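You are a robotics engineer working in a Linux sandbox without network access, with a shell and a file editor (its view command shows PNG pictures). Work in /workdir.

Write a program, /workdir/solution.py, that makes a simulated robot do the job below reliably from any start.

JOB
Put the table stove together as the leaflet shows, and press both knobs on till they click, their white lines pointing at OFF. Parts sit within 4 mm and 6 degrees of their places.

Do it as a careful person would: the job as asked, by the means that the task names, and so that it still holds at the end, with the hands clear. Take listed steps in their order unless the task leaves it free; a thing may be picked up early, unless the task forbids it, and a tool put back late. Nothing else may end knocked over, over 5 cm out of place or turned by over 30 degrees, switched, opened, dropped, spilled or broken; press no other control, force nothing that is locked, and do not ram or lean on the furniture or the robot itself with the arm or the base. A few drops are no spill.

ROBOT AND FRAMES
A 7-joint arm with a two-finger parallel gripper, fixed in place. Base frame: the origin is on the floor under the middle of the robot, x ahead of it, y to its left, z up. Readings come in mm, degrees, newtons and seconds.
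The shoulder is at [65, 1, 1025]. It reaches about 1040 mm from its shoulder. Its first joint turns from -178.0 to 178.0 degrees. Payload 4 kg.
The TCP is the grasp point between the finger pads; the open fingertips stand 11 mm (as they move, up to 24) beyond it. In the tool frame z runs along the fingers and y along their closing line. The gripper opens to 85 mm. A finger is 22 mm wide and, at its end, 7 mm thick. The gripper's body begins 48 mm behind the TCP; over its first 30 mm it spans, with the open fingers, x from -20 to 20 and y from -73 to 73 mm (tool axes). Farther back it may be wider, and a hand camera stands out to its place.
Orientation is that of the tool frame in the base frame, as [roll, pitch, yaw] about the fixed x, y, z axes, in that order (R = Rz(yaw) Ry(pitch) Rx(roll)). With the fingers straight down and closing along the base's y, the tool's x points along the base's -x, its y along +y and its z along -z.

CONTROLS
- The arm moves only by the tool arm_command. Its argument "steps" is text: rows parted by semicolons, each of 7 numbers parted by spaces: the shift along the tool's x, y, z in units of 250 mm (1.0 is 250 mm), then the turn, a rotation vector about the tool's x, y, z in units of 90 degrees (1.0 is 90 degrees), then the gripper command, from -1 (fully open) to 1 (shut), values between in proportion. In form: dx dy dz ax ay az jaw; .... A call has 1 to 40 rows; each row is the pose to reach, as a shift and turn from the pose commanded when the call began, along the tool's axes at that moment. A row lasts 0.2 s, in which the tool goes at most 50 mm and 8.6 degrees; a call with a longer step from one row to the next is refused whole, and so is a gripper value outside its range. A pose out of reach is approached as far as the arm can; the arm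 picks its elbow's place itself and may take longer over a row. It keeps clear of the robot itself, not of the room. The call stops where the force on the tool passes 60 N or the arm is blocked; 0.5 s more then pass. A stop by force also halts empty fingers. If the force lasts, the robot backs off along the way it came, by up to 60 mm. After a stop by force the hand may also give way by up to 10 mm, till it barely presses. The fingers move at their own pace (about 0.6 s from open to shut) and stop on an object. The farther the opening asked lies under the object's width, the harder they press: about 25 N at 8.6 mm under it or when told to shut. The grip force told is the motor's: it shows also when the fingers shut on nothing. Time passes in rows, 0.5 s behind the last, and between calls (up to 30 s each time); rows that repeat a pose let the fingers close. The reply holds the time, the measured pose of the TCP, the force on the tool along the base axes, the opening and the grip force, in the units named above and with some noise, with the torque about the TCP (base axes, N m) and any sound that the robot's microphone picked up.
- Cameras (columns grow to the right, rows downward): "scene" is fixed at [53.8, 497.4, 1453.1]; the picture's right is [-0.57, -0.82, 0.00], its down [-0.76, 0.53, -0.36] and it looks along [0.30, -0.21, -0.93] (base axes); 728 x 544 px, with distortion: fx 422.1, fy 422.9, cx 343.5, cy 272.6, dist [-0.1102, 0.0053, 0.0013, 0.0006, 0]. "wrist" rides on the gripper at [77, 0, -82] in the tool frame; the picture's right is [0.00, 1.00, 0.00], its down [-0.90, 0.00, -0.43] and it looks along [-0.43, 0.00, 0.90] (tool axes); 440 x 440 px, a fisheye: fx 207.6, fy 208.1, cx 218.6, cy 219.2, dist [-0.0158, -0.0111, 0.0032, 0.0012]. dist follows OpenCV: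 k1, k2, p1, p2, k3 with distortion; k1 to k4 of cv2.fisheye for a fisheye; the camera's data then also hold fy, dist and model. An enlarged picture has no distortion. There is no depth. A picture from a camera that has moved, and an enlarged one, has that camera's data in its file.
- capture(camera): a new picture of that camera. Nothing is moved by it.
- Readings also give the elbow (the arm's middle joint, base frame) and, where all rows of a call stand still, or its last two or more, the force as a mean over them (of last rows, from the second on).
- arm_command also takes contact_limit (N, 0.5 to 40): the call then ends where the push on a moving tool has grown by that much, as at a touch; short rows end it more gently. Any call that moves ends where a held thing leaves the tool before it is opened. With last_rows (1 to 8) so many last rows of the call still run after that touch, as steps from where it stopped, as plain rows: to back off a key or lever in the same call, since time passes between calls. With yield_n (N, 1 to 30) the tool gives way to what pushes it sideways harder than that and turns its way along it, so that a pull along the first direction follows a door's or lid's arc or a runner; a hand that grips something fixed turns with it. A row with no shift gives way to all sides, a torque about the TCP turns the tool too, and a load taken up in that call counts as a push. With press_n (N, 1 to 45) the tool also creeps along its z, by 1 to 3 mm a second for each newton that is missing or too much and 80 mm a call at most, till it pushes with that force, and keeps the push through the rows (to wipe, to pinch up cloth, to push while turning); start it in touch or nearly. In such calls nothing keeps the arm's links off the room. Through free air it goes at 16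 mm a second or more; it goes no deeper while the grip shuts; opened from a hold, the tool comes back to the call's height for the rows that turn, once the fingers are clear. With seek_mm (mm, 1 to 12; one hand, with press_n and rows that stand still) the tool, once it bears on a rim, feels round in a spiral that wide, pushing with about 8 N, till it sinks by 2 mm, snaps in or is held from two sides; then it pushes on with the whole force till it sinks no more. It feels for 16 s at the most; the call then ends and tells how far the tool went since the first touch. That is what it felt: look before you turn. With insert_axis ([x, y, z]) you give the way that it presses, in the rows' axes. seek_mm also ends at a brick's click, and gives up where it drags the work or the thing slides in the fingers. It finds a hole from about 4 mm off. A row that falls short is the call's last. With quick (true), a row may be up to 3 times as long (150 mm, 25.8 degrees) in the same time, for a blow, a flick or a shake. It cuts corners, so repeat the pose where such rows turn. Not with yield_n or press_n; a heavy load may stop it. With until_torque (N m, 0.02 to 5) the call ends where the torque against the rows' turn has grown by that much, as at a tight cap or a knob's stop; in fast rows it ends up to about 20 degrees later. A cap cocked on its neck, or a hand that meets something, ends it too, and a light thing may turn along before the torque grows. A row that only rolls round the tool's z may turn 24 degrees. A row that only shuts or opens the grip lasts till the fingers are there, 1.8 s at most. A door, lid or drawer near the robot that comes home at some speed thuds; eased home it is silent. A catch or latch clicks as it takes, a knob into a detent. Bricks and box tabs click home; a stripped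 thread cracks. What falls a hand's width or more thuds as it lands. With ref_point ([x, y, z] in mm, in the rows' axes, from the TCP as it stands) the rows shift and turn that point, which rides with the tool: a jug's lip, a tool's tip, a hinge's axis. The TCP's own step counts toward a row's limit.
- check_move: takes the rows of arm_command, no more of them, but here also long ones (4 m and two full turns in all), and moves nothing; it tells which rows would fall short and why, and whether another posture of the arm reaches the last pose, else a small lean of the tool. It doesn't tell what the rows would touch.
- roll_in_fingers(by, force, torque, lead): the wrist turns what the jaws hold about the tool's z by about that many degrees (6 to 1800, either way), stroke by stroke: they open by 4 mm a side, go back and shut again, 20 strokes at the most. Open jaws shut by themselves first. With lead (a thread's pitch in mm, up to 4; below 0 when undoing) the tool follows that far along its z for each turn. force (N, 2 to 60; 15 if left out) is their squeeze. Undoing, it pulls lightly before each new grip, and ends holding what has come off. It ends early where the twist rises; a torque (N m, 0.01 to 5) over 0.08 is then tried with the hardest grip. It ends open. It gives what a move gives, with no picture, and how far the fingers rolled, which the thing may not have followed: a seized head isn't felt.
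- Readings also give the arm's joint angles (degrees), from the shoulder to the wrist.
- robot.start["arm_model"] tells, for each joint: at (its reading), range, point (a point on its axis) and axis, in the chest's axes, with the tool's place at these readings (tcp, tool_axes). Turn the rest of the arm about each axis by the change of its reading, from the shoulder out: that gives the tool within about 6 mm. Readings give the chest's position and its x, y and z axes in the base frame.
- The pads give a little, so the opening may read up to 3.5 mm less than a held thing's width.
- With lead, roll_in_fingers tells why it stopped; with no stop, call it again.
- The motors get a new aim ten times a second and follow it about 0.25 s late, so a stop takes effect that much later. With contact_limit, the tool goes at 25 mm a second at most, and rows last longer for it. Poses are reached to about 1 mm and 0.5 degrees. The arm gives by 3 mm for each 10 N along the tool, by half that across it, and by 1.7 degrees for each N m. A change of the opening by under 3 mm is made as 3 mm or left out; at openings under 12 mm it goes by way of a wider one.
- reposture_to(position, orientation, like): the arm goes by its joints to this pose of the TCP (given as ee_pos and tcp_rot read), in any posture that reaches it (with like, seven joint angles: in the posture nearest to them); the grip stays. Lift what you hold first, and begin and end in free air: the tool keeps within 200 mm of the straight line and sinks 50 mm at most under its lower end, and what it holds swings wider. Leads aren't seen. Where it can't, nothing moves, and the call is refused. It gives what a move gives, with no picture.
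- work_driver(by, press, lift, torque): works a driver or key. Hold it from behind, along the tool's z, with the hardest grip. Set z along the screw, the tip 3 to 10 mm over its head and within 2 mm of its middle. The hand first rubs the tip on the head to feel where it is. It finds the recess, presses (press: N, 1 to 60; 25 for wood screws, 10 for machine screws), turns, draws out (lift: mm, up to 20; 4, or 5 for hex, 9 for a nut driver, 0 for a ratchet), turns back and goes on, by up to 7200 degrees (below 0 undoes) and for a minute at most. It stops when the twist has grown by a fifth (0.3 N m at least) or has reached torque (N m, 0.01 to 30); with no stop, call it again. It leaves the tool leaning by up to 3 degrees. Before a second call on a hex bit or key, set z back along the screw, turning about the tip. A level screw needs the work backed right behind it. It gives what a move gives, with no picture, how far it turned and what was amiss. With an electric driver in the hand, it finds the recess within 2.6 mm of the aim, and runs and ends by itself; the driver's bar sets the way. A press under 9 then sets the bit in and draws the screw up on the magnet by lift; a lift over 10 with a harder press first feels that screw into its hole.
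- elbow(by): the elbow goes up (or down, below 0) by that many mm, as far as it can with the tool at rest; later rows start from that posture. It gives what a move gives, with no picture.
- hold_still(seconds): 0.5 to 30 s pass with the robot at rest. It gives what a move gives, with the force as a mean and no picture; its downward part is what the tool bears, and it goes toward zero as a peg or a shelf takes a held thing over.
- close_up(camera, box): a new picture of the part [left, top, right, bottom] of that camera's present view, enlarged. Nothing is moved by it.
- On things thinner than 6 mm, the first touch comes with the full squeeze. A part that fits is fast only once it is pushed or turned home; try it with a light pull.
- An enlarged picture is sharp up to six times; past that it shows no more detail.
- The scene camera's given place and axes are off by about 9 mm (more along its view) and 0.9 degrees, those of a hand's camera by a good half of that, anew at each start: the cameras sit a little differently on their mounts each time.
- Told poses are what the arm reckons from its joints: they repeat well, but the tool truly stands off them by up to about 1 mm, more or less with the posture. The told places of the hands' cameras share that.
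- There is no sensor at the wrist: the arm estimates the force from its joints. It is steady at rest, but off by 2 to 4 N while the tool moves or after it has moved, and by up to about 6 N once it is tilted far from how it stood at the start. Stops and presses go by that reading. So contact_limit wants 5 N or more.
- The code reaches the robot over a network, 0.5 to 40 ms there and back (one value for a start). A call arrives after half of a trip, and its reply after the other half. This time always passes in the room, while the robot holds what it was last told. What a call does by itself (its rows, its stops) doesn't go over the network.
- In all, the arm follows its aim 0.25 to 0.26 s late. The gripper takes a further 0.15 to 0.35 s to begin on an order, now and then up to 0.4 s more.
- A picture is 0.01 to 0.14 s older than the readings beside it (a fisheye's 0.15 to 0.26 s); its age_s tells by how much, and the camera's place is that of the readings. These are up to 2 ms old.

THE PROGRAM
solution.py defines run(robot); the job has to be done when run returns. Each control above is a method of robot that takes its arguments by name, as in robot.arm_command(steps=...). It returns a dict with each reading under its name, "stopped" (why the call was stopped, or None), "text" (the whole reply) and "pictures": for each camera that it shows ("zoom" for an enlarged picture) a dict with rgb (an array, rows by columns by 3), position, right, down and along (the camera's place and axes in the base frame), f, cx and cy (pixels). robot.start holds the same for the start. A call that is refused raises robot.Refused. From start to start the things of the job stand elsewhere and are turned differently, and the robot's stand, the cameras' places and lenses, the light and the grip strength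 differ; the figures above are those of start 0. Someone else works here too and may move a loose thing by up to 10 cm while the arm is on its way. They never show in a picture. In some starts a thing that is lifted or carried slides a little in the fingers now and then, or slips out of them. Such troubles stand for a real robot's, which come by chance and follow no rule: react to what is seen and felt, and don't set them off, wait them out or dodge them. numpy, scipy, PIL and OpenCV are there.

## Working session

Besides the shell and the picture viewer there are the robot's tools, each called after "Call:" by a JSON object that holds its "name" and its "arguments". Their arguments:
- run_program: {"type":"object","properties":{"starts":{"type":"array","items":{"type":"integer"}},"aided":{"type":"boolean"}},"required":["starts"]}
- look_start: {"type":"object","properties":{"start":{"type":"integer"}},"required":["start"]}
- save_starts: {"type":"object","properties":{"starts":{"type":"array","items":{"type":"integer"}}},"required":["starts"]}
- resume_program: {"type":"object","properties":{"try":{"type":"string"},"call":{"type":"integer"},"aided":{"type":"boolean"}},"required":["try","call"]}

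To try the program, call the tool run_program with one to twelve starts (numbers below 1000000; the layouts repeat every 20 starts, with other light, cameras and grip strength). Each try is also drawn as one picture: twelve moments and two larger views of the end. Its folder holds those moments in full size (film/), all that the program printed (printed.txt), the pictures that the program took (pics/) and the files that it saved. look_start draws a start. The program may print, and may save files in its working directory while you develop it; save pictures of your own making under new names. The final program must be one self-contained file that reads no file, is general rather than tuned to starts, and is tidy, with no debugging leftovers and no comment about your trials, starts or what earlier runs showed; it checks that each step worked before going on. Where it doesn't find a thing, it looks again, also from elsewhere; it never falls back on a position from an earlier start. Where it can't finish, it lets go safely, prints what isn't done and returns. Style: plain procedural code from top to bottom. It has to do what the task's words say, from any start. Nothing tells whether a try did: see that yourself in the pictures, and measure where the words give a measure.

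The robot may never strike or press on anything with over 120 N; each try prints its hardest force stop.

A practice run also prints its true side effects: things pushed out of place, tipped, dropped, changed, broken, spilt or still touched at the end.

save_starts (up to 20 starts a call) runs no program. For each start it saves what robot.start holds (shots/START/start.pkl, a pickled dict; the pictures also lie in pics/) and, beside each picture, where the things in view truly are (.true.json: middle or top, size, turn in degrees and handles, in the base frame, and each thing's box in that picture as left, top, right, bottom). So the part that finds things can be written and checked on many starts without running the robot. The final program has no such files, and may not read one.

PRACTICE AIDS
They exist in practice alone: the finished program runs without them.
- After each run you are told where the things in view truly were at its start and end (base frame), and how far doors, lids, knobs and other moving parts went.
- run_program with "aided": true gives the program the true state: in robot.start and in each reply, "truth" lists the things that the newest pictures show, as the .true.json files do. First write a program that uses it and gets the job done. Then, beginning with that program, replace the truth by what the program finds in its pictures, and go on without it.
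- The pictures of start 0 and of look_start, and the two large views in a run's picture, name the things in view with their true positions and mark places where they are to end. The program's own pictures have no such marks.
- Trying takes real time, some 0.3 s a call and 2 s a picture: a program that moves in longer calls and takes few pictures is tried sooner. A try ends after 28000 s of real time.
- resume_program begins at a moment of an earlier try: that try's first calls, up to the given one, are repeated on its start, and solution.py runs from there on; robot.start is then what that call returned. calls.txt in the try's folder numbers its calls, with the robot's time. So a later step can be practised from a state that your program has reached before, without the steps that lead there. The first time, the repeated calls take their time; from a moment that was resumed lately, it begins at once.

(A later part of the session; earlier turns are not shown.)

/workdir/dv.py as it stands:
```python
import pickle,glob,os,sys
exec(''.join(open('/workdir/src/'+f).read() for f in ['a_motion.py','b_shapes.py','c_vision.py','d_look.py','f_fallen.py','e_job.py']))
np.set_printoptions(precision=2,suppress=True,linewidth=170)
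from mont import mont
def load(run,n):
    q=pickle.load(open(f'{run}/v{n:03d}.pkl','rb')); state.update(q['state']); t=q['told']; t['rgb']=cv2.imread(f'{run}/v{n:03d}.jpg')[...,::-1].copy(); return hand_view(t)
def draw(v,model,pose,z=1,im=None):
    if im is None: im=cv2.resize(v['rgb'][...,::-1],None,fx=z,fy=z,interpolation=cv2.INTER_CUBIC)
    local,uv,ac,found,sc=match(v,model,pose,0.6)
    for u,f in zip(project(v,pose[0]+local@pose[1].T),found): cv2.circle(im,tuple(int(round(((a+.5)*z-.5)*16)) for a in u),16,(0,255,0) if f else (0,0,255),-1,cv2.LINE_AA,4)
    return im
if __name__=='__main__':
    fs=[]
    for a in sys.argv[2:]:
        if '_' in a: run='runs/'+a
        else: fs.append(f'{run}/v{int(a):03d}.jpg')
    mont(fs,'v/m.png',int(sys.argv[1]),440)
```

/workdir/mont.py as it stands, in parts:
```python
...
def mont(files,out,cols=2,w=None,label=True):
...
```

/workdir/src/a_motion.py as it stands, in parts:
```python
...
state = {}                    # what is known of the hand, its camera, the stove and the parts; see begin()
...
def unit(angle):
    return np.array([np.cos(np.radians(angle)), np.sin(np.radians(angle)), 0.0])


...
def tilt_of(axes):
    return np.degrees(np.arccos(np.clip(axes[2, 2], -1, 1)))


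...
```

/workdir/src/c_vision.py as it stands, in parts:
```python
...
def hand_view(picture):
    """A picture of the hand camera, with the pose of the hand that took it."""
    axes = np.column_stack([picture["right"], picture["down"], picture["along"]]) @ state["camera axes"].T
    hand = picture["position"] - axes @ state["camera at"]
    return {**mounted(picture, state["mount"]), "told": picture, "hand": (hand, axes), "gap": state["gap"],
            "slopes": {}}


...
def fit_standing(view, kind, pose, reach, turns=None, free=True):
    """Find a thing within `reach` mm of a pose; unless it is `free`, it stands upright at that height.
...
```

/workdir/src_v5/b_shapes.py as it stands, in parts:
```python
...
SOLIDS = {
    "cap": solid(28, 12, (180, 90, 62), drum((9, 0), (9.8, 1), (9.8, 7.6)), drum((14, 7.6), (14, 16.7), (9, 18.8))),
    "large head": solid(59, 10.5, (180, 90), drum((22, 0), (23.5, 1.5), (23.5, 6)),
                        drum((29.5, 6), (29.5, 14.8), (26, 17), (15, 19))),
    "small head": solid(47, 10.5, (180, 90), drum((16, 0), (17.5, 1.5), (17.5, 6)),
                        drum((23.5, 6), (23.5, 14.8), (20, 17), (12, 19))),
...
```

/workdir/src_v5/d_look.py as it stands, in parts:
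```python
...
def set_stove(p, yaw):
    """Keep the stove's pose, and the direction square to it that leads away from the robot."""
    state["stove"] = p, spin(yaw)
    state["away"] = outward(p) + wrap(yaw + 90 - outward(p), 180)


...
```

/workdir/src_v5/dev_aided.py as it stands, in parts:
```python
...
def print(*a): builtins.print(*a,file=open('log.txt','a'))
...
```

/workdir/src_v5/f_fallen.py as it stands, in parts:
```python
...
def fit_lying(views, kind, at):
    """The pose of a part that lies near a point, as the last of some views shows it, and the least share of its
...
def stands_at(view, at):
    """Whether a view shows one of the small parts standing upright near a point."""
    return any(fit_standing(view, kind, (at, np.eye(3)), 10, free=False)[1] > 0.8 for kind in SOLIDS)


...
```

Call:
{"name": "run_program", "arguments": {"starts": [136,137,138,139,140,141,142,143,144,145,146,147]}}

```text
start 136: the program ran to its end; ended at 574 s after 477 calls; force stops 0; side effects: none; picture: runs/032_start136/film.png
truly, at the start (base frame, mm): table stove middle [413.0, 507.0, 782.0], turned -52.0 degrees; drip tray middle [-58.0, 679.0, 746.0], turned -157.0 degrees; large burner cup middle [109.0, 475.0, 756.0], turned -178.0 degrees; large burner head middle [175.0, 381.0, 749.0], turned -161.0 degrees; pan support middle [122.0, 804.0, 772.0], turned 33.0 degrees; drip tray middle [691.0, 82.0, 746.0], turned 39.0 degrees; small burner cup middle [382.0, 134.0, 756.0], turned 141.0 degrees; small burner head middle [459.0, 154.0, 749.0], turned 51.0 degrees; pan support middle [800.0, 238.0, 772.0], turned 131.0 degrees; simmer cap middle [400.0, 221.0, 749.0], turned -104.0 degrees; stove knob middle [246.0, 303.0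, 753.0], turned -35.0 degrees; stove knob middle [270.0, 224.0, 753.0], turned 49.0 degrees
truly, at the end (base frame, mm): table stove middle [413.0, 507.0, 782.0], turned -52.0 degrees; drip tray middle [347.0, 640.0, 816.0], turned -159.0 degrees; large burner cup middle [348.0, 641.0, 828.0], turned 165.0 degrees; large burner head middle [348.0, 641.0, 847.0], turned -162.0 degrees; pan support middle [348.0, 641.0, 842.0], turned 38.0 degrees; drip tray middle [513.0, 427.0, 816.0], turned 66.0 degrees; small burner cup middle [513.0, 427.0, 828.0], turned 162.0 degrees; small burner head middle [513.0, 427.0, 847.0], turned 57.0 degrees; pan support middle [512.0, 427.0, 842.0], turned -142.0 degrees; simmer cap middle [348.0, 640.0, 858.0], turned -76.0 degrees; stove knob middle [304.0, 493.0, 824.0], turned -53.0 degrees; stove knob middle [359.0, 422.0, 824.0], turned -52.0 degrees; stove leaflet middle [617.0, 731.0, 873.0], turned -44.0 degrees
The stove is put together, with both knobs at OFF.

start 137: the program ran to its end; ended at 510 s after 446 calls; force stops 0; side effects: none; picture: runs/032_start137/film.png
truly, at the start (base frame, mm): table stove middle [485.0, 368.0, 782.0], turned -44.0 degrees; drip tray middle [94.0, 546.0, 746.0], turned 48.0 degrees; large burner cup middle [141.0, 394.0, 756.0], turned -56.0 degrees; large burner head middle [220.0, 307.0, 749.0], turned -146.0 degrees; pan support middle [265.0, 695.0, 772.0], turned 130.0 degrees; drip tray middle [670.0, 22.0, 746.0], turned 59.0 degrees; small burner cup middle [498.0, 68.0, 756.0], turned -62.0 degrees; small burner head middle [452.0, 129.0, 749.0], turned 149.0 degrees; pan support middle [881.0, 173.0, 772.0], turned -159.0 degrees; simmer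 cap middle [349.0, 230.0, 749.0], turned -131.0 degrees; stove knob middle [282.0, 253.0, 753.0], turned -127.0 degrees; stove knob middle [357.0, 136.0, 753.0], turned 9.0 degrees
truly, at the end (base frame, mm): table stove middle [485.0, 368.0, 782.0], turned -44.0 degrees; drip tray middle [401.0, 491.0, 816.0], turned 41.0 degrees; large burner cup middle [400.0, 490.0, 828.0], turned -77.0 degrees; large burner head middle [401.0, 490.0, 847.0], turned -151.0 degrees; pan support middle [401.0, 490.0, 842.0], turned 136.0 degrees; drip tray middle [595.0, 302.0, 816.0], turned 88.0 degrees; small burner cup middle [594.0, 303.0, 828.0], turned -48.0 degrees; small burner head middle [595.0, 303.0, 847.0], turned 148.0 degrees; pan support middle [595.0, 302.0, 842.0], turned -134.0 degrees; simmer cap middle [401.0, 491.0, 858.0], turned -120.0 degrees; stove knob middle [378.0, 338.0, 824.0], turned -44.0 degrees; stove knob middle [443.0, 276.0, 824.0], turned -44.0 degrees
The stove is put together, with both knobs at OFF.

start 138: the program ran to its end; ended at 544 s after 449 calls; force stops 0; side effects: none; picture: runs/032_start138/film.png
truly, at the start (base frame, mm): table stove middle [421.0, 418.0, 782.0], turned -47.0 degrees; drip tray middle [-61.0, 665.0, 746.0], turned 123.0 degrees; large burner cup middle [33.0, 510.0, 756.0], turned -43.0 degrees; large burner head middle [133.0, 408.0, 749.0], turned -37.0 degrees; pan support middle [157.0, 821.0, 772.0], turned 32.0 degrees; drip tray middle [602.0, 11.0, 746.0], turned -57.0 degrees; small burner cup middle [486.0, 87.0, 756.0], turned 43.0 degrees; small burner head middle [382.0, 167.0, 749.0], turned 32.0 degrees; pan support middle [757.0, 184.0, 772.0], turned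 122.0 degrees; simmer cap middle [184.0, 338.0, 749.0], turned -44.0 degrees; stove knob middle [244.0, 308.0, 753.0], turned -24.0 degrees; stove knob middle [313.0, 250.0, 753.0], turned -67.0 degrees
truly, at the end (base frame, mm): table stove middle [421.0, 418.0, 782.0], turned -47.0 degrees; drip tray middle [344.0, 546.0, 816.0], turned 127.0 degrees; large burner cup middle [344.0, 546.0, 828.0], turned -68.0 degrees; large burner head middle [344.0, 546.0, 847.0], turned -47.0 degrees; pan support middle [344.0, 546.0, 842.0], turned 43.0 degrees; drip tray middle [526.0, 347.0, 816.0], turned -48.0 degrees; small burner cup middle [527.0, 347.0, 828.0], turned 37.0 degrees; small burner head middle [527.0, 347.0, 847.0], turned 41.0 degrees; pan support middle [528.0, 348.0, 842.0], turned 132.0 degrees; simmer cap middle [344.0, 547.0, 858.0], turned -54.0 degrees; stove knob middle [313.0, 395.0, 824.0], turned -47.0 degrees; stove knob middle [374.0, 328.0, 824.0], turned -47.0 degrees; stove leaflet middle [531.0, 678.0, 873.0], turned -46.0 degrees
The stove is put together, with both knobs at OFF.

start 139: the program ran to its end; ended at 549 s after 462 calls; force stops 0; side effects: none; picture: runs/032_start139/film.png
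truly, at the start (base frame, mm): table stove middle [462.0, 504.0, 782.0], turned -51.0 degrees; drip tray middle [-36.0, 706.0, 746.0], turned 99.0 degrees; large burner cup middle [96.0, 626.0, 756.0], turned -151.0 degrees; large burner head middle [160.0, 461.0, 749.0], turned -5.0 degrees; pan support middle [179.0, 850.0, 772.0], turned -80.0 degrees; drip tray middle [672.0, 89.0, 746.0], turned 98.0 degrees; small burner cup middle [483.0, 139.0, 756.0], turned -24.0 degrees; small burner head middle [371.0, 207.0, 749.0], turned -174.0 degrees; pan support middle [853.0, 313.0, 772.0], turned 1.0 degrees; simmer cap middle [204.0, 391.0, 749.0], turned -48.0 degrees; stove knob middle [279.0, 349.0, 753.0], turned -57.0 degrees; stove knob middle [329.0, 287.0, 753.0], turned 138.0 degrees
truly, at the end (base frame, mm): table stove middle [462.0, 504.0, 782.0], turned -51.0 degrees; drip tray middle [393.0, 636.0, 816.0], turned 90.0 degrees; large burner cup middle [393.0, 636.0, 828.0], turned -173.0 degrees; large burner head middle [393.0, 636.0, 847.0], turned -30.0 degrees; pan support middle [393.0, 636.0, 842.0], turned -51.0 degrees; drip tray middle [564.0, 426.0, 816.0], turned 114.0 degrees; small burner cup middle [564.0, 426.0, 828.0], turned -8.0 degrees; small burner head middle [564.0, 427.0, 847.0], turned -173.0 degrees; pan support middle [564.0, 427.0, 842.0], turned 39.0 degrees; simmer cap middle [393.0, 636.0, 858.0], turned -56.0 degrees; stove knob middle [353.0, 487.0, 824.0], turned -51.0 degrees; stove knob middle [410.0, 417.0, 824.0], turned -49.0 degrees; stove leaflet middle [604.0, 808.0, 873.0], turned -40.0 degrees
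The stove is put together, with both knobs at OFF.

start 140: the program ran to its end; ended at 540 s after 448 calls; force stops 0; side effects: none; picture: runs/032_start140/film.png
truly, at the start (base frame, mm): table stove middle [508.0, 479.0, 782.0], turned -46.0 degrees; drip tray middle [117.0, 695.0, 746.0], turned -61.0 degrees; large burner cup middle [173.0, 529.0, 756.0], turned 41.0 degrees; large burner head middle [257.0, 424.0, 749.0], turned -8.0 degrees; pan support middle [256.0, 853.0, 772.0], turned 63.0 degrees; drip tray middle [677.0, 94.0, 746.0], turned 42.0 degrees; small burner cup middle [504.0, 183.0, 756.0], turned 35.0 degrees; small burner head middle [433.0, 224.0, 749.0], turned -37.0 degrees; pan support middle [908.0, 300.0, 772.0], turned 52.0 degrees; simmer cap middle [286.0, 691.0, 749.0], turned -103.0 degrees; stove knob middle [328.0, 349.0, 753.0], turned 32.0 degrees; stove knob middle [393.0, 293.0, 753.0], turned 82.0 degrees
truly, at the end (base frame, mm): table stove middle [508.0, 479.0, 782.0], turned -46.0 degrees; drip tray middle [427.0, 604.0, 816.0], turned -92.0 degrees; large burner cup middle [427.0, 604.0, 828.0], turned 25.0 degrees; large burner head middle [427.0, 605.0, 847.0], turned -10.0 degrees; pan support middle [426.0, 605.0, 842.0], turned 44.0 degrees; drip tray middle [616.0, 411.0, 816.0], turned 63.0 degrees; small burner cup middle [616.0, 411.0, 828.0], turned 42.0 degrees; small burner head middle [616.0, 411.0, 847.0], turned -29.0 degrees; pan support middle [616.0, 411.0, 842.0], turned 44.0 degrees; simmer cap middle [427.0, 605.0, 858.0], turned -179.0 degrees; stove knob middle [401.0, 453.0, 824.0], turned -46.0 degrees; stove knob middle [464.0, 388.0, 824.0], turned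 -46.0 degrees; stove leaflet middle [765.0, 670.0, 873.0], turned -48.0 degrees
The stove is put together, with both knobs at OFF.

start 141: the program ran to its end; ended at 500 s after 436 calls; force stops 0; side effects: none; picture: runs/032_start141/film.png
truly, at the start (base frame, mm): table stove middle [423.0, 499.0, 782.0], turned -40.0 degrees; drip tray middle [-18.0, 665.0, 746.0], turned -177.0 degrees; large burner cup middle [71.0, 495.0, 756.0], turned -31.0 degrees; large burner head middle [122.0, 425.0, 749.0], turned -42.0 degrees; pan support middle [190.0, 820.0, 772.0], turned 51.0 degrees; drip tray middle [604.0, 68.0, 746.0], turned 95.0 degrees; small burner cup middle [454.0, 123.0, 756.0], turned -146.0 degrees; small burner head middle [398.0, 235.0, 749.0], turned -29.0 degrees; pan support middle [754.0, 249.0, 772.0], turned -26.0 degrees; simmer cap middle [279.0, 329.0, 749.0], turned -105.0 degrees; stove knob middle [206.0, 382.0, 753.0], turned -58.0 degrees; stove knob middle [344.0, 288.0, 753.0], turned -70.0 degrees
truly, at the end (base frame, mm): table stove middle [423.0, 499.0, 782.0], turned -40.0 degrees; drip tray middle [330.0, 615.0, 816.0], turned -176.0 degrees; large burner cup middle [330.0, 615.0, 828.0], turned -60.0 degrees; large burner head middle [330.0, 616.0, 847.0], turned -55.0 degrees; pan support middle [330.0, 616.0, 842.0], turned 51.0 degrees; drip tray middle [538.0, 443.0, 816.0], turned 133.0 degrees; small burner cup middle [537.0, 443.0, 828.0], turned -124.0 degrees; small burner head middle [537.0, 443.0, 847.0], turned -22.0 degrees; pan support middle [537.0, 443.0, 842.0], turned -39.0 degrees; simmer cap middle [330.0, 616.0, 858.0], turned -89.0 degrees; stove knob middle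 [319.0, 462.0, 824.0], turned -40.0 degrees; stove knob middle [389.0, 404.0, 824.0], turned -39.0 degrees; stove leaflet middle [596.0, 758.0, 873.0], turned -47.0 degrees
The stove is put together, with both knobs at OFF.

start 142: the program ran to its end; ended at 523 s after 441 calls; force stops 0; side effects: none; picture: runs/032_start142/film.png
truly, at the start (base frame, mm): table stove middle [455.0, 521.0, 782.0], turned -52.0 degrees; drip tray middle [-27.0, 720.0, 746.0], turned -144.0 degrees; large burner cup middle [82.0, 563.0, 756.0], turned -86.0 degrees; large burner head middle [164.0, 476.0, 749.0], turned -63.0 degrees; pan support middle [214.0, 857.0, 772.0], turned -27.0 degrees; drip tray middle [631.0, 18.0, 746.0], turned -9.0 degrees; small burner cup middle [540.0, 133.0, 756.0], turned 158.0 degrees; small burner head middle [407.0, 263.0, 749.0], turned -45.0 degrees; pan support middle [828.0, 237.0, 772.0], turned 154.0 degrees; simmer cap middle [205.0, 413.0, 749.0], turned -61.0 degrees; stove knob middle [259.0, 345.0, 753.0], turned -153.0 degrees; stove knob middle [329.0, 309.0, 753.0], turned -75.0 degrees
truly, at the end (base frame, mm): table stove middle [455.0, 521.0, 782.0], turned -52.0 degrees; drip tray middle [390.0, 655.0, 816.0], turned -148.0 degrees; large burner cup middle [390.0, 655.0, 828.0], turned -106.0 degrees; large burner head middle [390.0, 655.0, 847.0], turned -82.0 degrees; pan support middle [390.0, 655.0, 842.0], turned -53.0 degrees; drip tray middle [554.0, 441.0, 816.0], turned 10.0 degrees; small burner cup middle [554.0, 440.0, 828.0], turned 178.0 degrees; small burner head middle [554.0, 440.0, 847.0], turned -40.0 degrees; pan support middle [554.0, 440.0, 842.0], turned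 -142.0 degrees; simmer cap middle [390.0, 656.0, 858.0], turned -64.0 degrees; stove knob middle [345.0, 507.0, 824.0], turned -53.0 degrees; stove knob middle [400.0, 436.0, 824.0], turned -53.0 degrees; stove leaflet middle [674.0, 720.0, 873.0], turned -47.0 degrees
The stove is put together, with both knobs at OFF.

start 143: the program ran to its end; ended at 590 s after 489 calls; force stops 0; side effects: none; picture: runs/032_start143/film.png
truly, at the start (base frame, mm): table stove middle [452.0, 430.0, 782.0], turned -45.0 degrees; drip tray middle [74.0, 676.0, 746.0], turned -147.0 degrees; large burner cup middle [123.0, 487.0, 756.0], turned -61.0 degrees; large burner head middle [190.0, 425.0, 749.0], turned -56.0 degrees; pan support middle [243.0, 811.0, 772.0], turned 88.0 degrees; drip tray middle [674.0, 0.0, 746.0], turned -93.0 degrees; small burner cup middle [493.0, 81.0, 756.0], turned -113.0 degrees; small burner head middle [429.0, 171.0, 749.0], turned -118.0 degrees; pan support middle [895.0, 233.0, 772.0], turned -17.0 degrees; simmer cap middle [329.0, 312.0, 749.0], turned -148.0 degrees; stove knob middle [241.0, 362.0, 753.0], turned -127.0 degrees; stove knob middle [335.0, 228.0, 753.0], turned -20.0 degrees
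truly, at the end (base frame, mm): table stove middle [452.0, 430.0, 782.0], turned -45.0 degrees; drip tray middle [371.0, 556.0, 816.0], turned -145.0 degrees; large burner cup middle [371.0, 556.0, 828.0], turned -60.0 degrees; large burner head middle [372.0, 556.0, 847.0], turned -54.0 degrees; pan support middle [371.0, 556.0, 842.0], turned 134.0 degrees; drip tray middle [561.0, 363.0, 816.0], turned -68.0 degrees; small burner cup middle [561.0, 363.0, 828.0], turned -92.0 degrees; small burner head middle [561.0, 363.0, 847.0], turned -112.0 degrees; pan support middle [561.0, 363.0, 842.0], turned -46.0 degrees; simmer cap middle [372.0, 557.0, 858.0], turned -131.0 degrees; stove knob middle [345.0, 404.0, 824.0], turned -45.0 degrees; stove knob middle [408.0, 339.0, 824.0], turned -45.0 degrees
The stove is put together, with both knobs at OFF.

start 144: the program ran to its end; ended at 604 s after 517 calls; force stops 0; side effects: none; picture: runs/032_start144/film.png
truly, at the start (base frame, mm): table stove middle [444.0, 446.0, 782.0], turned -46.0 degrees; drip tray middle [51.0, 601.0, 746.0], turned 122.0 degrees; large burner cup middle [153.0, 458.0, 756.0], turned 62.0 degrees; large burner head middle [243.0, 357.0, 749.0], turned -69.0 degrees; pan support middle [304.0, 848.0, 772.0], turned -39.0 degrees; drip tray middle [635.0, -26.0, 746.0], turned -27.0 degrees; small burner cup middle [440.0, 99.0, 756.0], turned 87.0 degrees; small burner head middle [368.0, 157.0, 749.0], turned -31.0 degrees; pan support middle [755.0, 168.0, 772.0], turned -30.0 degrees; simmer cap middle [189.0, 306.0, 749.0], turned -48.0 degrees; stove knob middle [236.0, 243.0, 753.0], turned 110.0 degrees; stove knob middle [320.0, 219.0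, 753.0], turned -50.0 degrees
truly, at the end (base frame, mm): table stove middle [444.0, 446.0, 782.0], turned -46.0 degrees; drip tray middle [365.0, 572.0, 816.0], turned 95.0 degrees; large burner cup middle [365.0, 571.0, 828.0], turned 50.0 degrees; large burner head middle [365.0, 572.0, 847.0], turned -51.0 degrees; pan support middle [365.0, 572.0, 842.0], turned -46.0 degrees; drip tray middle [552.0, 376.0, 816.0], turned 15.0 degrees; small burner cup middle [553.0, 377.0, 828.0], turned 110.0 degrees; small burner head middle [553.0, 377.0, 847.0], turned -23.0 degrees; pan support middle [552.0, 377.0, 842.0], turned -46.0 degrees; simmer cap middle [365.0, 572.0, 858.0], turned -61.0 degrees; stove knob middle [400.0, 355.0, 824.0], turned -46.0 degrees; stove knob middle [337.0, 420.0, 824.0], turned -46.0 degrees
The stove is put together, with both knobs at OFF.

start 145: the program ran to its end; ended at 639 s after 522 calls; force stops 0; side effects: none; picture: runs/032_start145/film.png
truly, at the start (base frame, mm): table stove middle [592.0, 456.0, 782.0], turned 137.0 degrees; drip tray middle [121.0, 649.0, 746.0], turned -33.0 degrees; large burner cup middle [240.0, 503.0, 756.0], turned 66.0 degrees; large burner head middle [290.0, 417.0, 749.0], turned -65.0 degrees; pan support middle [375.0, 810.0, 772.0], turned 64.0 degrees; drip tray middle [767.0, 69.0, 746.0], turned -108.0 degrees; small burner cup middle [374.0, 279.0, 756.0], turned 137.0 degrees; small burner head middle [475.0, 197.0, 749.0], turned -91.0 degrees; pan support middle [927.0, 211.0, 772.0], turned 61.0 degrees; simmer cap middle [432.0, 308.0, 749.0], turned -138.0 degrees; stove knob middle [392.0, 378.0, 753.0], turned 130.0 degrees; stove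 knob middle [532.0, 246.0, 753.0], turned -60.0 degrees
truly, at the end (base frame, mm): table stove middle [592.0, 456.0, 782.0], turned 137.0 degrees; drip tray middle [481.0, 518.0, 816.0], turned -47.0 degrees; large burner cup middle [679.0, 335.0, 828.0], turned 17.0 degrees; large burner head middle [679.0, 335.0, 847.0], turned -99.0 degrees; pan support middle [481.0, 518.0, 842.0], turned 47.0 degrees; drip tray middle [678.0, 335.0, 816.0], turned -76.0 degrees; small burner cup middle [480.0, 518.0, 828.0], turned 141.0 degrees; small burner head middle [480.0, 518.0, 847.0], turned -71.0 degrees; pan support middle [679.0, 335.0, 842.0], turned 47.0 degrees; simmer cap middle [680.0, 335.0, 858.0], turned -157.0 degrees; stove knob middle [631.0, 549.0, 824.0], turned 138.0 degrees; stove knob middle [697.0, 488.0, 824.0], turned 138.0 degrees; stove leaflet middle [791.0, 670.0, 873.0], turned -53.0 degrees
The stove is put together, with both knobs at OFF.

start 146: the program ran to its end; ended at 565 s after 493 calls; force stops 0; side effects: none; picture: runs/032_start146/film.png
truly, at the start (base frame, mm): table stove middle [540.0, 508.0, 782.0], turned -43.0 degrees; drip tray middle [108.0, 678.0, 746.0], turned 22.0 degrees; large burner cup middle [227.0, 452.0, 756.0], turned 43.0 degrees; large burner head middle [351.0, 387.0, 749.0], turned 47.0 degrees; pan support middle [292.0, 836.0, 772.0], turned 164.0 degrees; drip tray middle [691.0, 21.0, 746.0], turned 91.0 degrees; small burner cup middle [564.0, 160.0, 756.0], turned -59.0 degrees; small burner head middle [505.0, 206.0, 749.0], turned 144.0 degrees; pan support middle [911.0, 257.0, 772.0], turned -167.0 degrees; simmer cap middle [424.0, 333.0, 749.0],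 turned 123.0 degrees; stove knob middle [373.0, 274.0, 753.0], turned 179.0 degrees; stove knob middle [497.0, 288.0, 753.0], turned -48.0 degrees
truly, at the end (base frame, mm): table stove middle [540.0, 508.0, 782.0], turned -43.0 degrees; drip tray middle [456.0, 630.0, 816.0], turned 3.0 degrees; large burner cup middle [455.0, 630.0, 828.0], turned 24.0 degrees; large burner head middle [456.0, 630.0, 847.0], turned 58.0 degrees; pan support middle [455.0, 630.0, 842.0], turned 136.0 degrees; drip tray middle [652.0, 445.0, 816.0], turned 114.0 degrees; small burner cup middle [652.0, 445.0, 828.0], turned -42.0 degrees; small burner head middle [652.0, 444.0, 847.0], turned 150.0 degrees; pan support middle [652.0, 445.0, 842.0], turned 137.0 degrees; simmer cap middle [457.0, 630.0, 858.0], turned 91.0 degrees; stove knob middle [500.0, 415.0, 824.0], turned -43.0 degrees; stove knob middle [434.0, 477.0, 824.0], turned -43.0 degrees; stove leaflet middle [747.0, 713.0, 873.0], turned -52.0 degrees
The stove is put together, with both knobs at OFF.

start 147: the program ran to its end; ended at 724 s after 610 calls; force stops 0; side effects: none; picture: runs/032_start147/film.png
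truly, at the start (base frame, mm): table stove middle [476.0, 511.0, 782.0], turned -49.0 degrees; drip tray middle [34.0, 665.0, 746.0], turned -136.0 degrees; large burner cup middle [118.0, 529.0, 756.0], turned -45.0 degrees; large burner head middle [233.0, 445.0, 749.0], turned -16.0 degrees; pan support middle [189.0, 805.0, 772.0], turned -20.0 degrees; drip tray middle [678.0, 97.0, 746.0], turned -150.0 degrees; small burner cup middle [520.0, 181.0, 756.0], turned 2.0 degrees; small burner head middle [419.0, 206.0, 749.0], turned -45.0 degrees; pan support middle [874.0, 261.0, 772.0], turned 102.0 degrees; simmer cap middle [282.0, 392.0, 749.0], turned 91.0 degrees; stove knob middle [337.0, 338.0, 753.0], turned -39.0 degrees; stove knob middle [360.0, 268.0, 753.0], turned 69.0 degrees
truly, at the end (base frame, mm): table stove middle [476.0, 511.0, 782.0], turned -49.0 degrees; drip tray middle [402.0, 641.0, 816.0], turned -161.0 degrees; large burner cup middle [402.0, 641.0, 828.0], turned -69.0 degrees; large burner head middle [402.0, 641.0, 847.0], turned -25.0 degrees; pan support middle [402.0, 641.0, 842.0], turned -49.0 degrees; drip tray middle [581.0, 438.0, 816.0], turned -130.0 degrees; small burner cup middle [581.0, 438.0, 828.0], turned 12.0 degrees; small burner head middle [581.0, 438.0, 847.0], turned -31.0 degrees; pan support middle [581.0, 437.0, 842.0], turned 41.0 degrees; simmer cap middle [403.0, 641.0, 858.0], turned 96.0 degrees; stove knob middle [368.0, 490.0, 824.0], turned -49.0 degrees; stove knob middle [427.0, 423.0, 824.0], turned -49.0 degrees; stove leaflet middle [651.0, 756.0, 873.0], turned -51.0 degrees
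The stove is put together, with both knobs at OFF.
```

```bash
cd /workdir && cp solution.py solution_032.py && ls runs/032_start147 | head; ls runs/032_start147/film
```

```text
calls.txt
film
film.png
pics
printed.txt
solution.py
00_0s.png
01_35s.png
02_64s.png
03_102s.png
04_132s.png
05_184s.png
06_229s.png
07_319s.png
08_395s.png
09_550s.png
10_644s.png
11_724s.png
```

View /workdir/runs/032_start147/film.png

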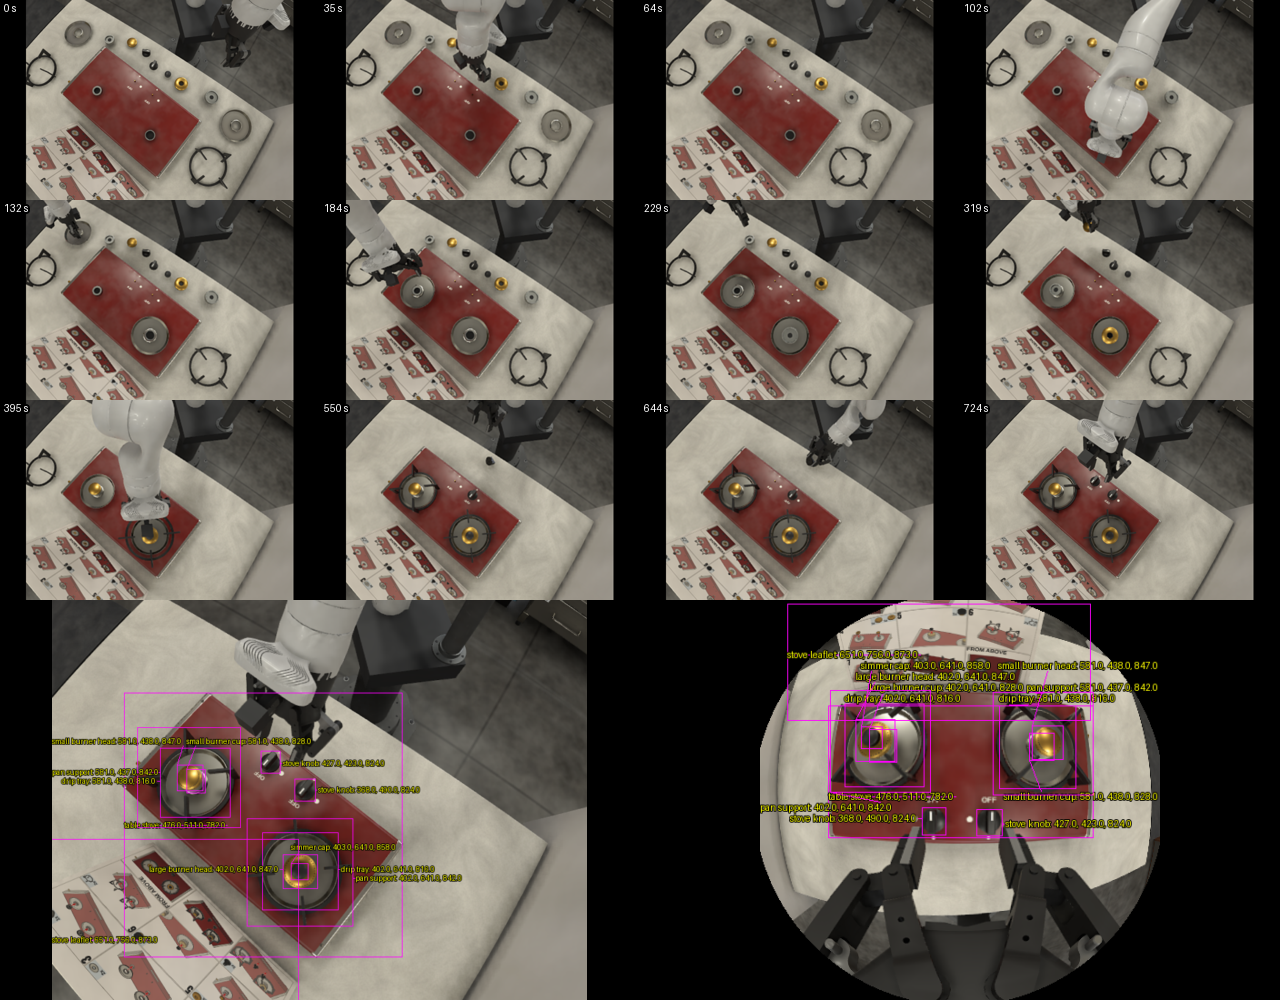

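```bash
cd /workdir && head -5 runs/032_start147/calls.txt | cut -c1-250; tail -150 runs/032_start147/calls.txt | cut -c1-170
```

```text
1 0.0 s capture
2 6.7 s reposture_to
3 7.7 s hold_still
4 7.7 s capture
5 7.8 s close_up
461 529.0 s close_up
462 530.7 s arm_command
463 533.0 s arm_command
464 534.9 s arm_command
465 536.2 s arm_command
466 538.9 s arm_command
467 539.9 s hold_still
468 539.9 s capture
469 541.2 s close_up
470 541.3 s close_up
471 541.4 s close_up
472 541.5 s capture
473 550.1 s close_up
474 550.1 s close_up
475 550.1 s capture
476 550.1 s close_up
477 550.1 s close_up
478 550.1 s capture
479 551.6 s arm_command
480 553.0 s arm_command
481 554.0 s hold_still
482 554.0 s close_up
483 555.5 s arm_command
484 557.6 s arm_command
485 558.4 s arm_command
486 559.4 s hold_still
487 559.4 s close_up
488 560.7 s arm_command
489 563.0 s arm_command
490 564.0 s hold_still
491 564.0 s capture
492 565.3 s close_up
493 565.4 s close_up
494 565.5 s capture
495 573.5 s close_up
496 573.6 s close_up
497 573.6 s close_up
498 573.6 s capture
499 573.6 s close_up
500 573.6 s close_up
501 575.1 s arm_command
502 576.4 s arm_command
503 577.4 s hold_still
504 577.4 s close_up
505 579.6 s arm_command
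506 582.6 s arm_command
507 583.6 s hold_still
508 583.6 s capture
509 584.7 s capture
510 591.9 s close_up
511 591.9 s close_up
512 591.9 s close_up
513 591.9 s close_up
514 591.9 s close_up
515 595.0 s arm_command
516 596.0 s hold_still
517 596.0 s capture
518 597.4 s capture
519 605.3 s capture
520 605.3 s capture
521 605.3 s close_up
522 605.3 s close_up
523 605.4 s close_up
524 607.6 s arm_command
525 608.3 s arm_command
526 609.4 s hold_still
527 609.4 s close_up
528 611.0 s arm_command
529 613.4 s arm_command
530 614.4 s hold_still
531 614.4 s capture
532 615.6 s close_up
533 615.7 s capture
534 624.2 s close_up
535 624.2 s close_up
536 624.2 s close_up
537 624.2 s close_up
538 624.3 s capture
539 624.3 s capture
540 625.4 s arm_command
541 626.6 s arm_command
542 627.6 s hold_still
543 627.7 s close_up
544 629.7 s arm_command
545 634.3 s arm_command
546 636.4 s arm_command
547 637.8 s arm_command
548 638.8 s hold_still
549 642.1 s arm_command
550 642.8 s arm_command
551 644.5 s arm_command
552 646.5 s arm_command
553 651.0 s arm_command
554 654.0 s arm_command
555 659.3 s arm_command
556 661.2 s arm_command
557 663.7 s hold_still
558 665.2 s arm_command
559 666.4 s arm_command
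560 668.9 s arm_command
561 669.9 s hold_still
562 669.9 s capture
563 670.5 s close_up
564 670.6 s close_up
565 670.7 s close_up
566 674.7 s arm_command
567 675.6 s arm_command
568 676.6 s hold_still
569 676.6 s capture
570 677.2 s close_up
571 678.6 s arm_command
572 680.0 s arm_command
573 681.0 s hold_still
574 681.0 s close_up
575 681.8 s arm_command
576 682.5 s arm_command
577 683.2 s arm_command
578 685.5 s arm_command
579 687.2 s arm_command
580 688.7 s arm_command
581 689.7 s hold_still
582 689.7 s close_up
583 690.6 s arm_command
584 693.4 s arm_command
585 694.4 s hold_still
586 694.4 s close_up
587 694.6 s close_up
588 695.7 s arm_command
589 696.7 s arm_command
590 697.5 s arm_command
591 698.2 s arm_command
592 698.9 s arm_command
593 702.4 s arm_command
594 703.5 s arm_command
595 704.7 s arm_command
596 705.8 s arm_command
597 706.9 s arm_command
598 708.0 s arm_command
599 709.1 s arm_command
600 710.2 s arm_command
601 711.9 s arm_command
602 713.2 s arm_command
603 714.4 s arm_command
604 717.3 s arm_command
605 718.0 s arm_command
606 719.0 s hold_still
607 719.0 s close_up
608 719.8 s arm_command
609 722.5 s arm_command
610 723.5 s hold_still
```

```bash
cd /workdir && ls runs/032_start147/pics | grep png | wc -l; ls runs/032_start147/pics | grep png | tail -90 | tr '\n' ' '; cat mont.py; sed -n 425,462p runs/032_start147/calls.txt | tr '\n' ';'
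```

```text
175
367_zoom.png 371_zoom.png 382_zoom.png 387_zoom.png 388_zoom.png 398_zoom.png 403_wrist.png 404_zoom.png 408_zoom.png 418_zoom.png 422_zoom.png 423_zoom.png 434_zoom.png 437_wrist.png 440_wrist.png 444_wrist.png 445_zoom.png 446_zoom.png 447_zoom.png 451_wrist.png 452_zoom.png 456_zoom.png 464_zoom.png 468_zoom.png 469_zoom.png 488_zoom.png 494_wrist.png 495_zoom.png 499_zoom.png 505_zoom.png 512_wrist.png 513_zoom.png 514_zoom.png 515_zoom.png 516_wrist.png 517_zoom.png 519_zoom.png 520_wrist.png 521_zoom.png 522_zoom.png 523_wrist.png 527_zoom.png 532_zoom.png 536_wrist.png 537_zoom.png 538_zoom.png 539_wrist.png 540_zoom.png 541_zoom.png 542_zoom.png 543_wrist.png 544_zoom.png 545_zoom.png 549_zoom.png 554_wrist.png 555_wrist.png 556_zoom.png 557_zoom.png 558_zoom.png 559_zoom.png 560_zoom.png 563_wrist.png 564_wrist.png 565_wrist.png 566_wrist.png 567_zoom.png 568_zoom.png 569_zoom.png 573_zoom.png 578_wrist.png 579_zoom.png 580_wrist.png 581_zoom.png 582_zoom.png 583_zoom.png 584_zoom.png 585_wrist.png 586_wrist.png 590_zoom.png 610_wrist.png 611_zoom.png 612_zoom.png 613_zoom.png 617_wrist.png 618_zoom.png 623_zoom.png 631_zoom.png 635_zoom.png 636_zoom.png 657_zoom.png import sys,cv2,numpy as np
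def mont(files,out,cols=2,w=None,label=True):
    ims=[cv2.imread(f) if isinstance(f,str) else f for f in files]
    if w: ims=[cv2.resize(i,(w,int(i.shape[0]*w/i.shape[1])),interpolation=cv2.INTER_AREA if w<i.shape[1] else cv2.INTER_CUBIC) for i in ims]
    H=max(i.shape[0] for i in ims);W=max(i.shape[1] for i in ims)
    rows=(len(ims)+cols-1)//cols
    M=np.zeros((H*rows,W*cols,3),np.uint8)
    for k,i in enumerate(ims):
        i=i.copy()
        if label and isinstance(files[k],str): cv2.putText(i,files[k].split('/')[-1][:-4],(3,15),0,0.5,(0,255,255),1)
        M[k//cols*H:k//cols*H+i.shape[0],k%cols*W:k%cols*W+i.shape[1]]=i
    cv2.imwrite(out,M)
if __name__=='__main__':
    mont(sys.argv[4:],sys.argv[1],int(sys.argv[2]),int(sys.argv[3]) or None)
425 487.8 s hold_still;426 487.9 s close_up;427 488.1 s close_up;428 489.3 s arm_command;429 490.2 s arm_command;430 490.9 s arm_command;431 491.6 s arm_command;432 492.4 s arm_command;433 496.0 s arm_command;434 497.1 s arm_command;435 498.2 s arm_command;436 499.3 s arm_command;437 500.4 s arm_command;438 501.5 s arm_command;439 502.6 s arm_command;440 503.7 s arm_command;441 504.8 s arm_command;442 506.9 s arm_command;443 508.2 s arm_command;444 509.2 s hold_still;445 509.3 s close_up;446 510.6 s arm_command;447 515.1 s arm_command;448 516.4 s arm_command;449 517.4 s hold_still;450 517.4 s capture;451 518.2 s close_up;452 519.4 s arm_command;453 520.7 s arm_command;454 521.7 s hold_still;455 521.7 s close_up;456 522.4 s arm_command;457 524.8 s arm_command;458 526.5 s arm_command;459 528.0 s arm_command;460 529.0 s hold_still;461 529.0 s close_up;462 530.7 s arm_command;
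```

```bash
cd /workdir/runs/032_start147/pics && python3 ../../../mont.py ../../../v/m.png 6 230 494_wrist.png 495_zoom.png 499_zoom.png 505_zoom.png 512_wrist.png 513_zoom.png 517_zoom.png 519_zoom.png 527_zoom.png 532_zoom.png 536_wrist.png 537_zoom.png 549_zoom.png 554_wrist.png 563_wrist.png 573_zoom.png 578_wrist.png 590_zoom.png 610_wrist.png 611_zoom.png 618_zoom.png 623_zoom.png 631_zoom.png 657_zoom.png
```

```text
(no output)
```

View /workdir/v/m.png

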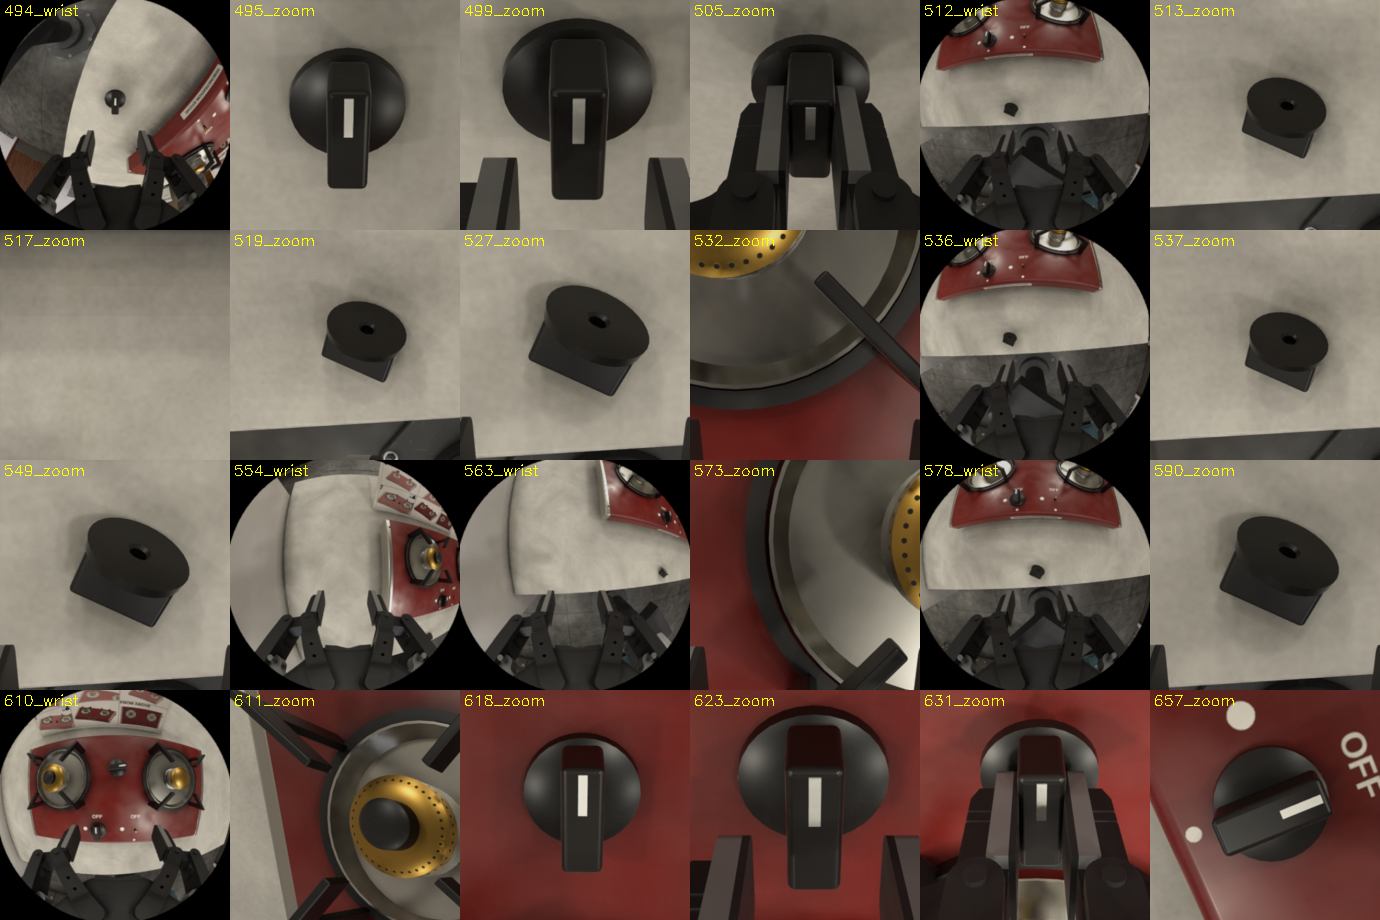

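```bash
cd /workdir && cat runs/032_start147/pics/527_zoom.json; cat runs/032_start147/pics/512_wrist.json; cat > t6.py <<'E'
exec(open("dv.py").read().split("if __name__")[0])
import json
load('runs/031_start1',152)
state['mount']=np.zeros(6)
set_stove(np.array([476,511,810.])-unit(-49)*10.7,-49)
def ld(n):
    d=json.load(open(f'runs/032_start147/pics/{n}.json'))
    d={k:(np.array(v) if isinstance(v,list) else v) for k,v in d.items()}
    d['rgb']=cv2.imread(f'runs/032_start147/pics/{n}.png')[...,::-1].copy()
    state['gap']=85
    return hand_view(d)
ims=[]
for n in ('519_zoom','527_zoom','549_zoom','590_zoom'):
    v=ld(n)
    r=v['along']; at=v['position']+r*(755-v['position'][2])/r[2]; at[2]=740
    pose,q=fit_lying([v],'knob',at)
    print(n,at,pose[0],tilt_of(pose[1]),q, stands_at(v,at), [round(fit_standing(v, k, (at, np.eye(3)), 10, free=False)[1],2) for k in SOLIDS])
    ims.append(cv2.resize(draw(v,SOLIDS['knob'],pose),(600,600)))
mont(ims,'v/m.png',2)
E
python3 t6.py
```

```text
{"position": [269.2, 346.7, 939.9], "right": [0.6576, -0.7533, -0.0044], "down": [-0.7495, -0.6549, 0.0965], "along": [-0.0756, -0.0601, -0.9954], "f": 980.1, "cx": 207.5, "cy": 211.0, "age_s": 0.207}{"position": [335.0, 309.0, 1049.5], "right": [0.6606, -0.7508, 0.0026], "down": [-0.7383, -0.6489, 0.1844], "along": [-0.1367, -0.1237, -0.9829], "f": 207.6, "cx": 218.6, "cy": 219.2, "fy": 208.1, "dist": [-0.0158, -0.0111, 0.0032, 0.0012], "model": "fisheye", "age_s": 0.227}519_zoom [294.03 271.95 740.  ] [294.03 271.95 752.  ] 180.0 0.0 False [0.0, 0.0, 0.0, 0.0, 0.0, 0.0]
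527_zoom [255.16 335.54 740.  ] [256.77 328.94 747.63] 119.0731557720035 0.7446808510638298 False [np.float64(0.27), np.float64(0.07), np.float64(0.11), np.float64(0.15), np.float64(0.18), np.float64(0.3)]
549_zoom [256.   336.02 740.  ] [256.81 328.87 747.82] 118.49842245287896 0.7872340425531915 False [np.float64(0.23), np.float64(0.07), np.float64(0.09), np.float64(0.17), np.float64(0.18), np.float64(0.29)]
590_zoom [255.83 335.36 740.  ] [256.89 328.66 747.74] 118.73093264300324 0.7872340425531915 False [np.float64(0.2), np.float64(0.06), np.float64(0.11), np.float64(0.17), np.float64(0.19), np.float64(0.28)]
```

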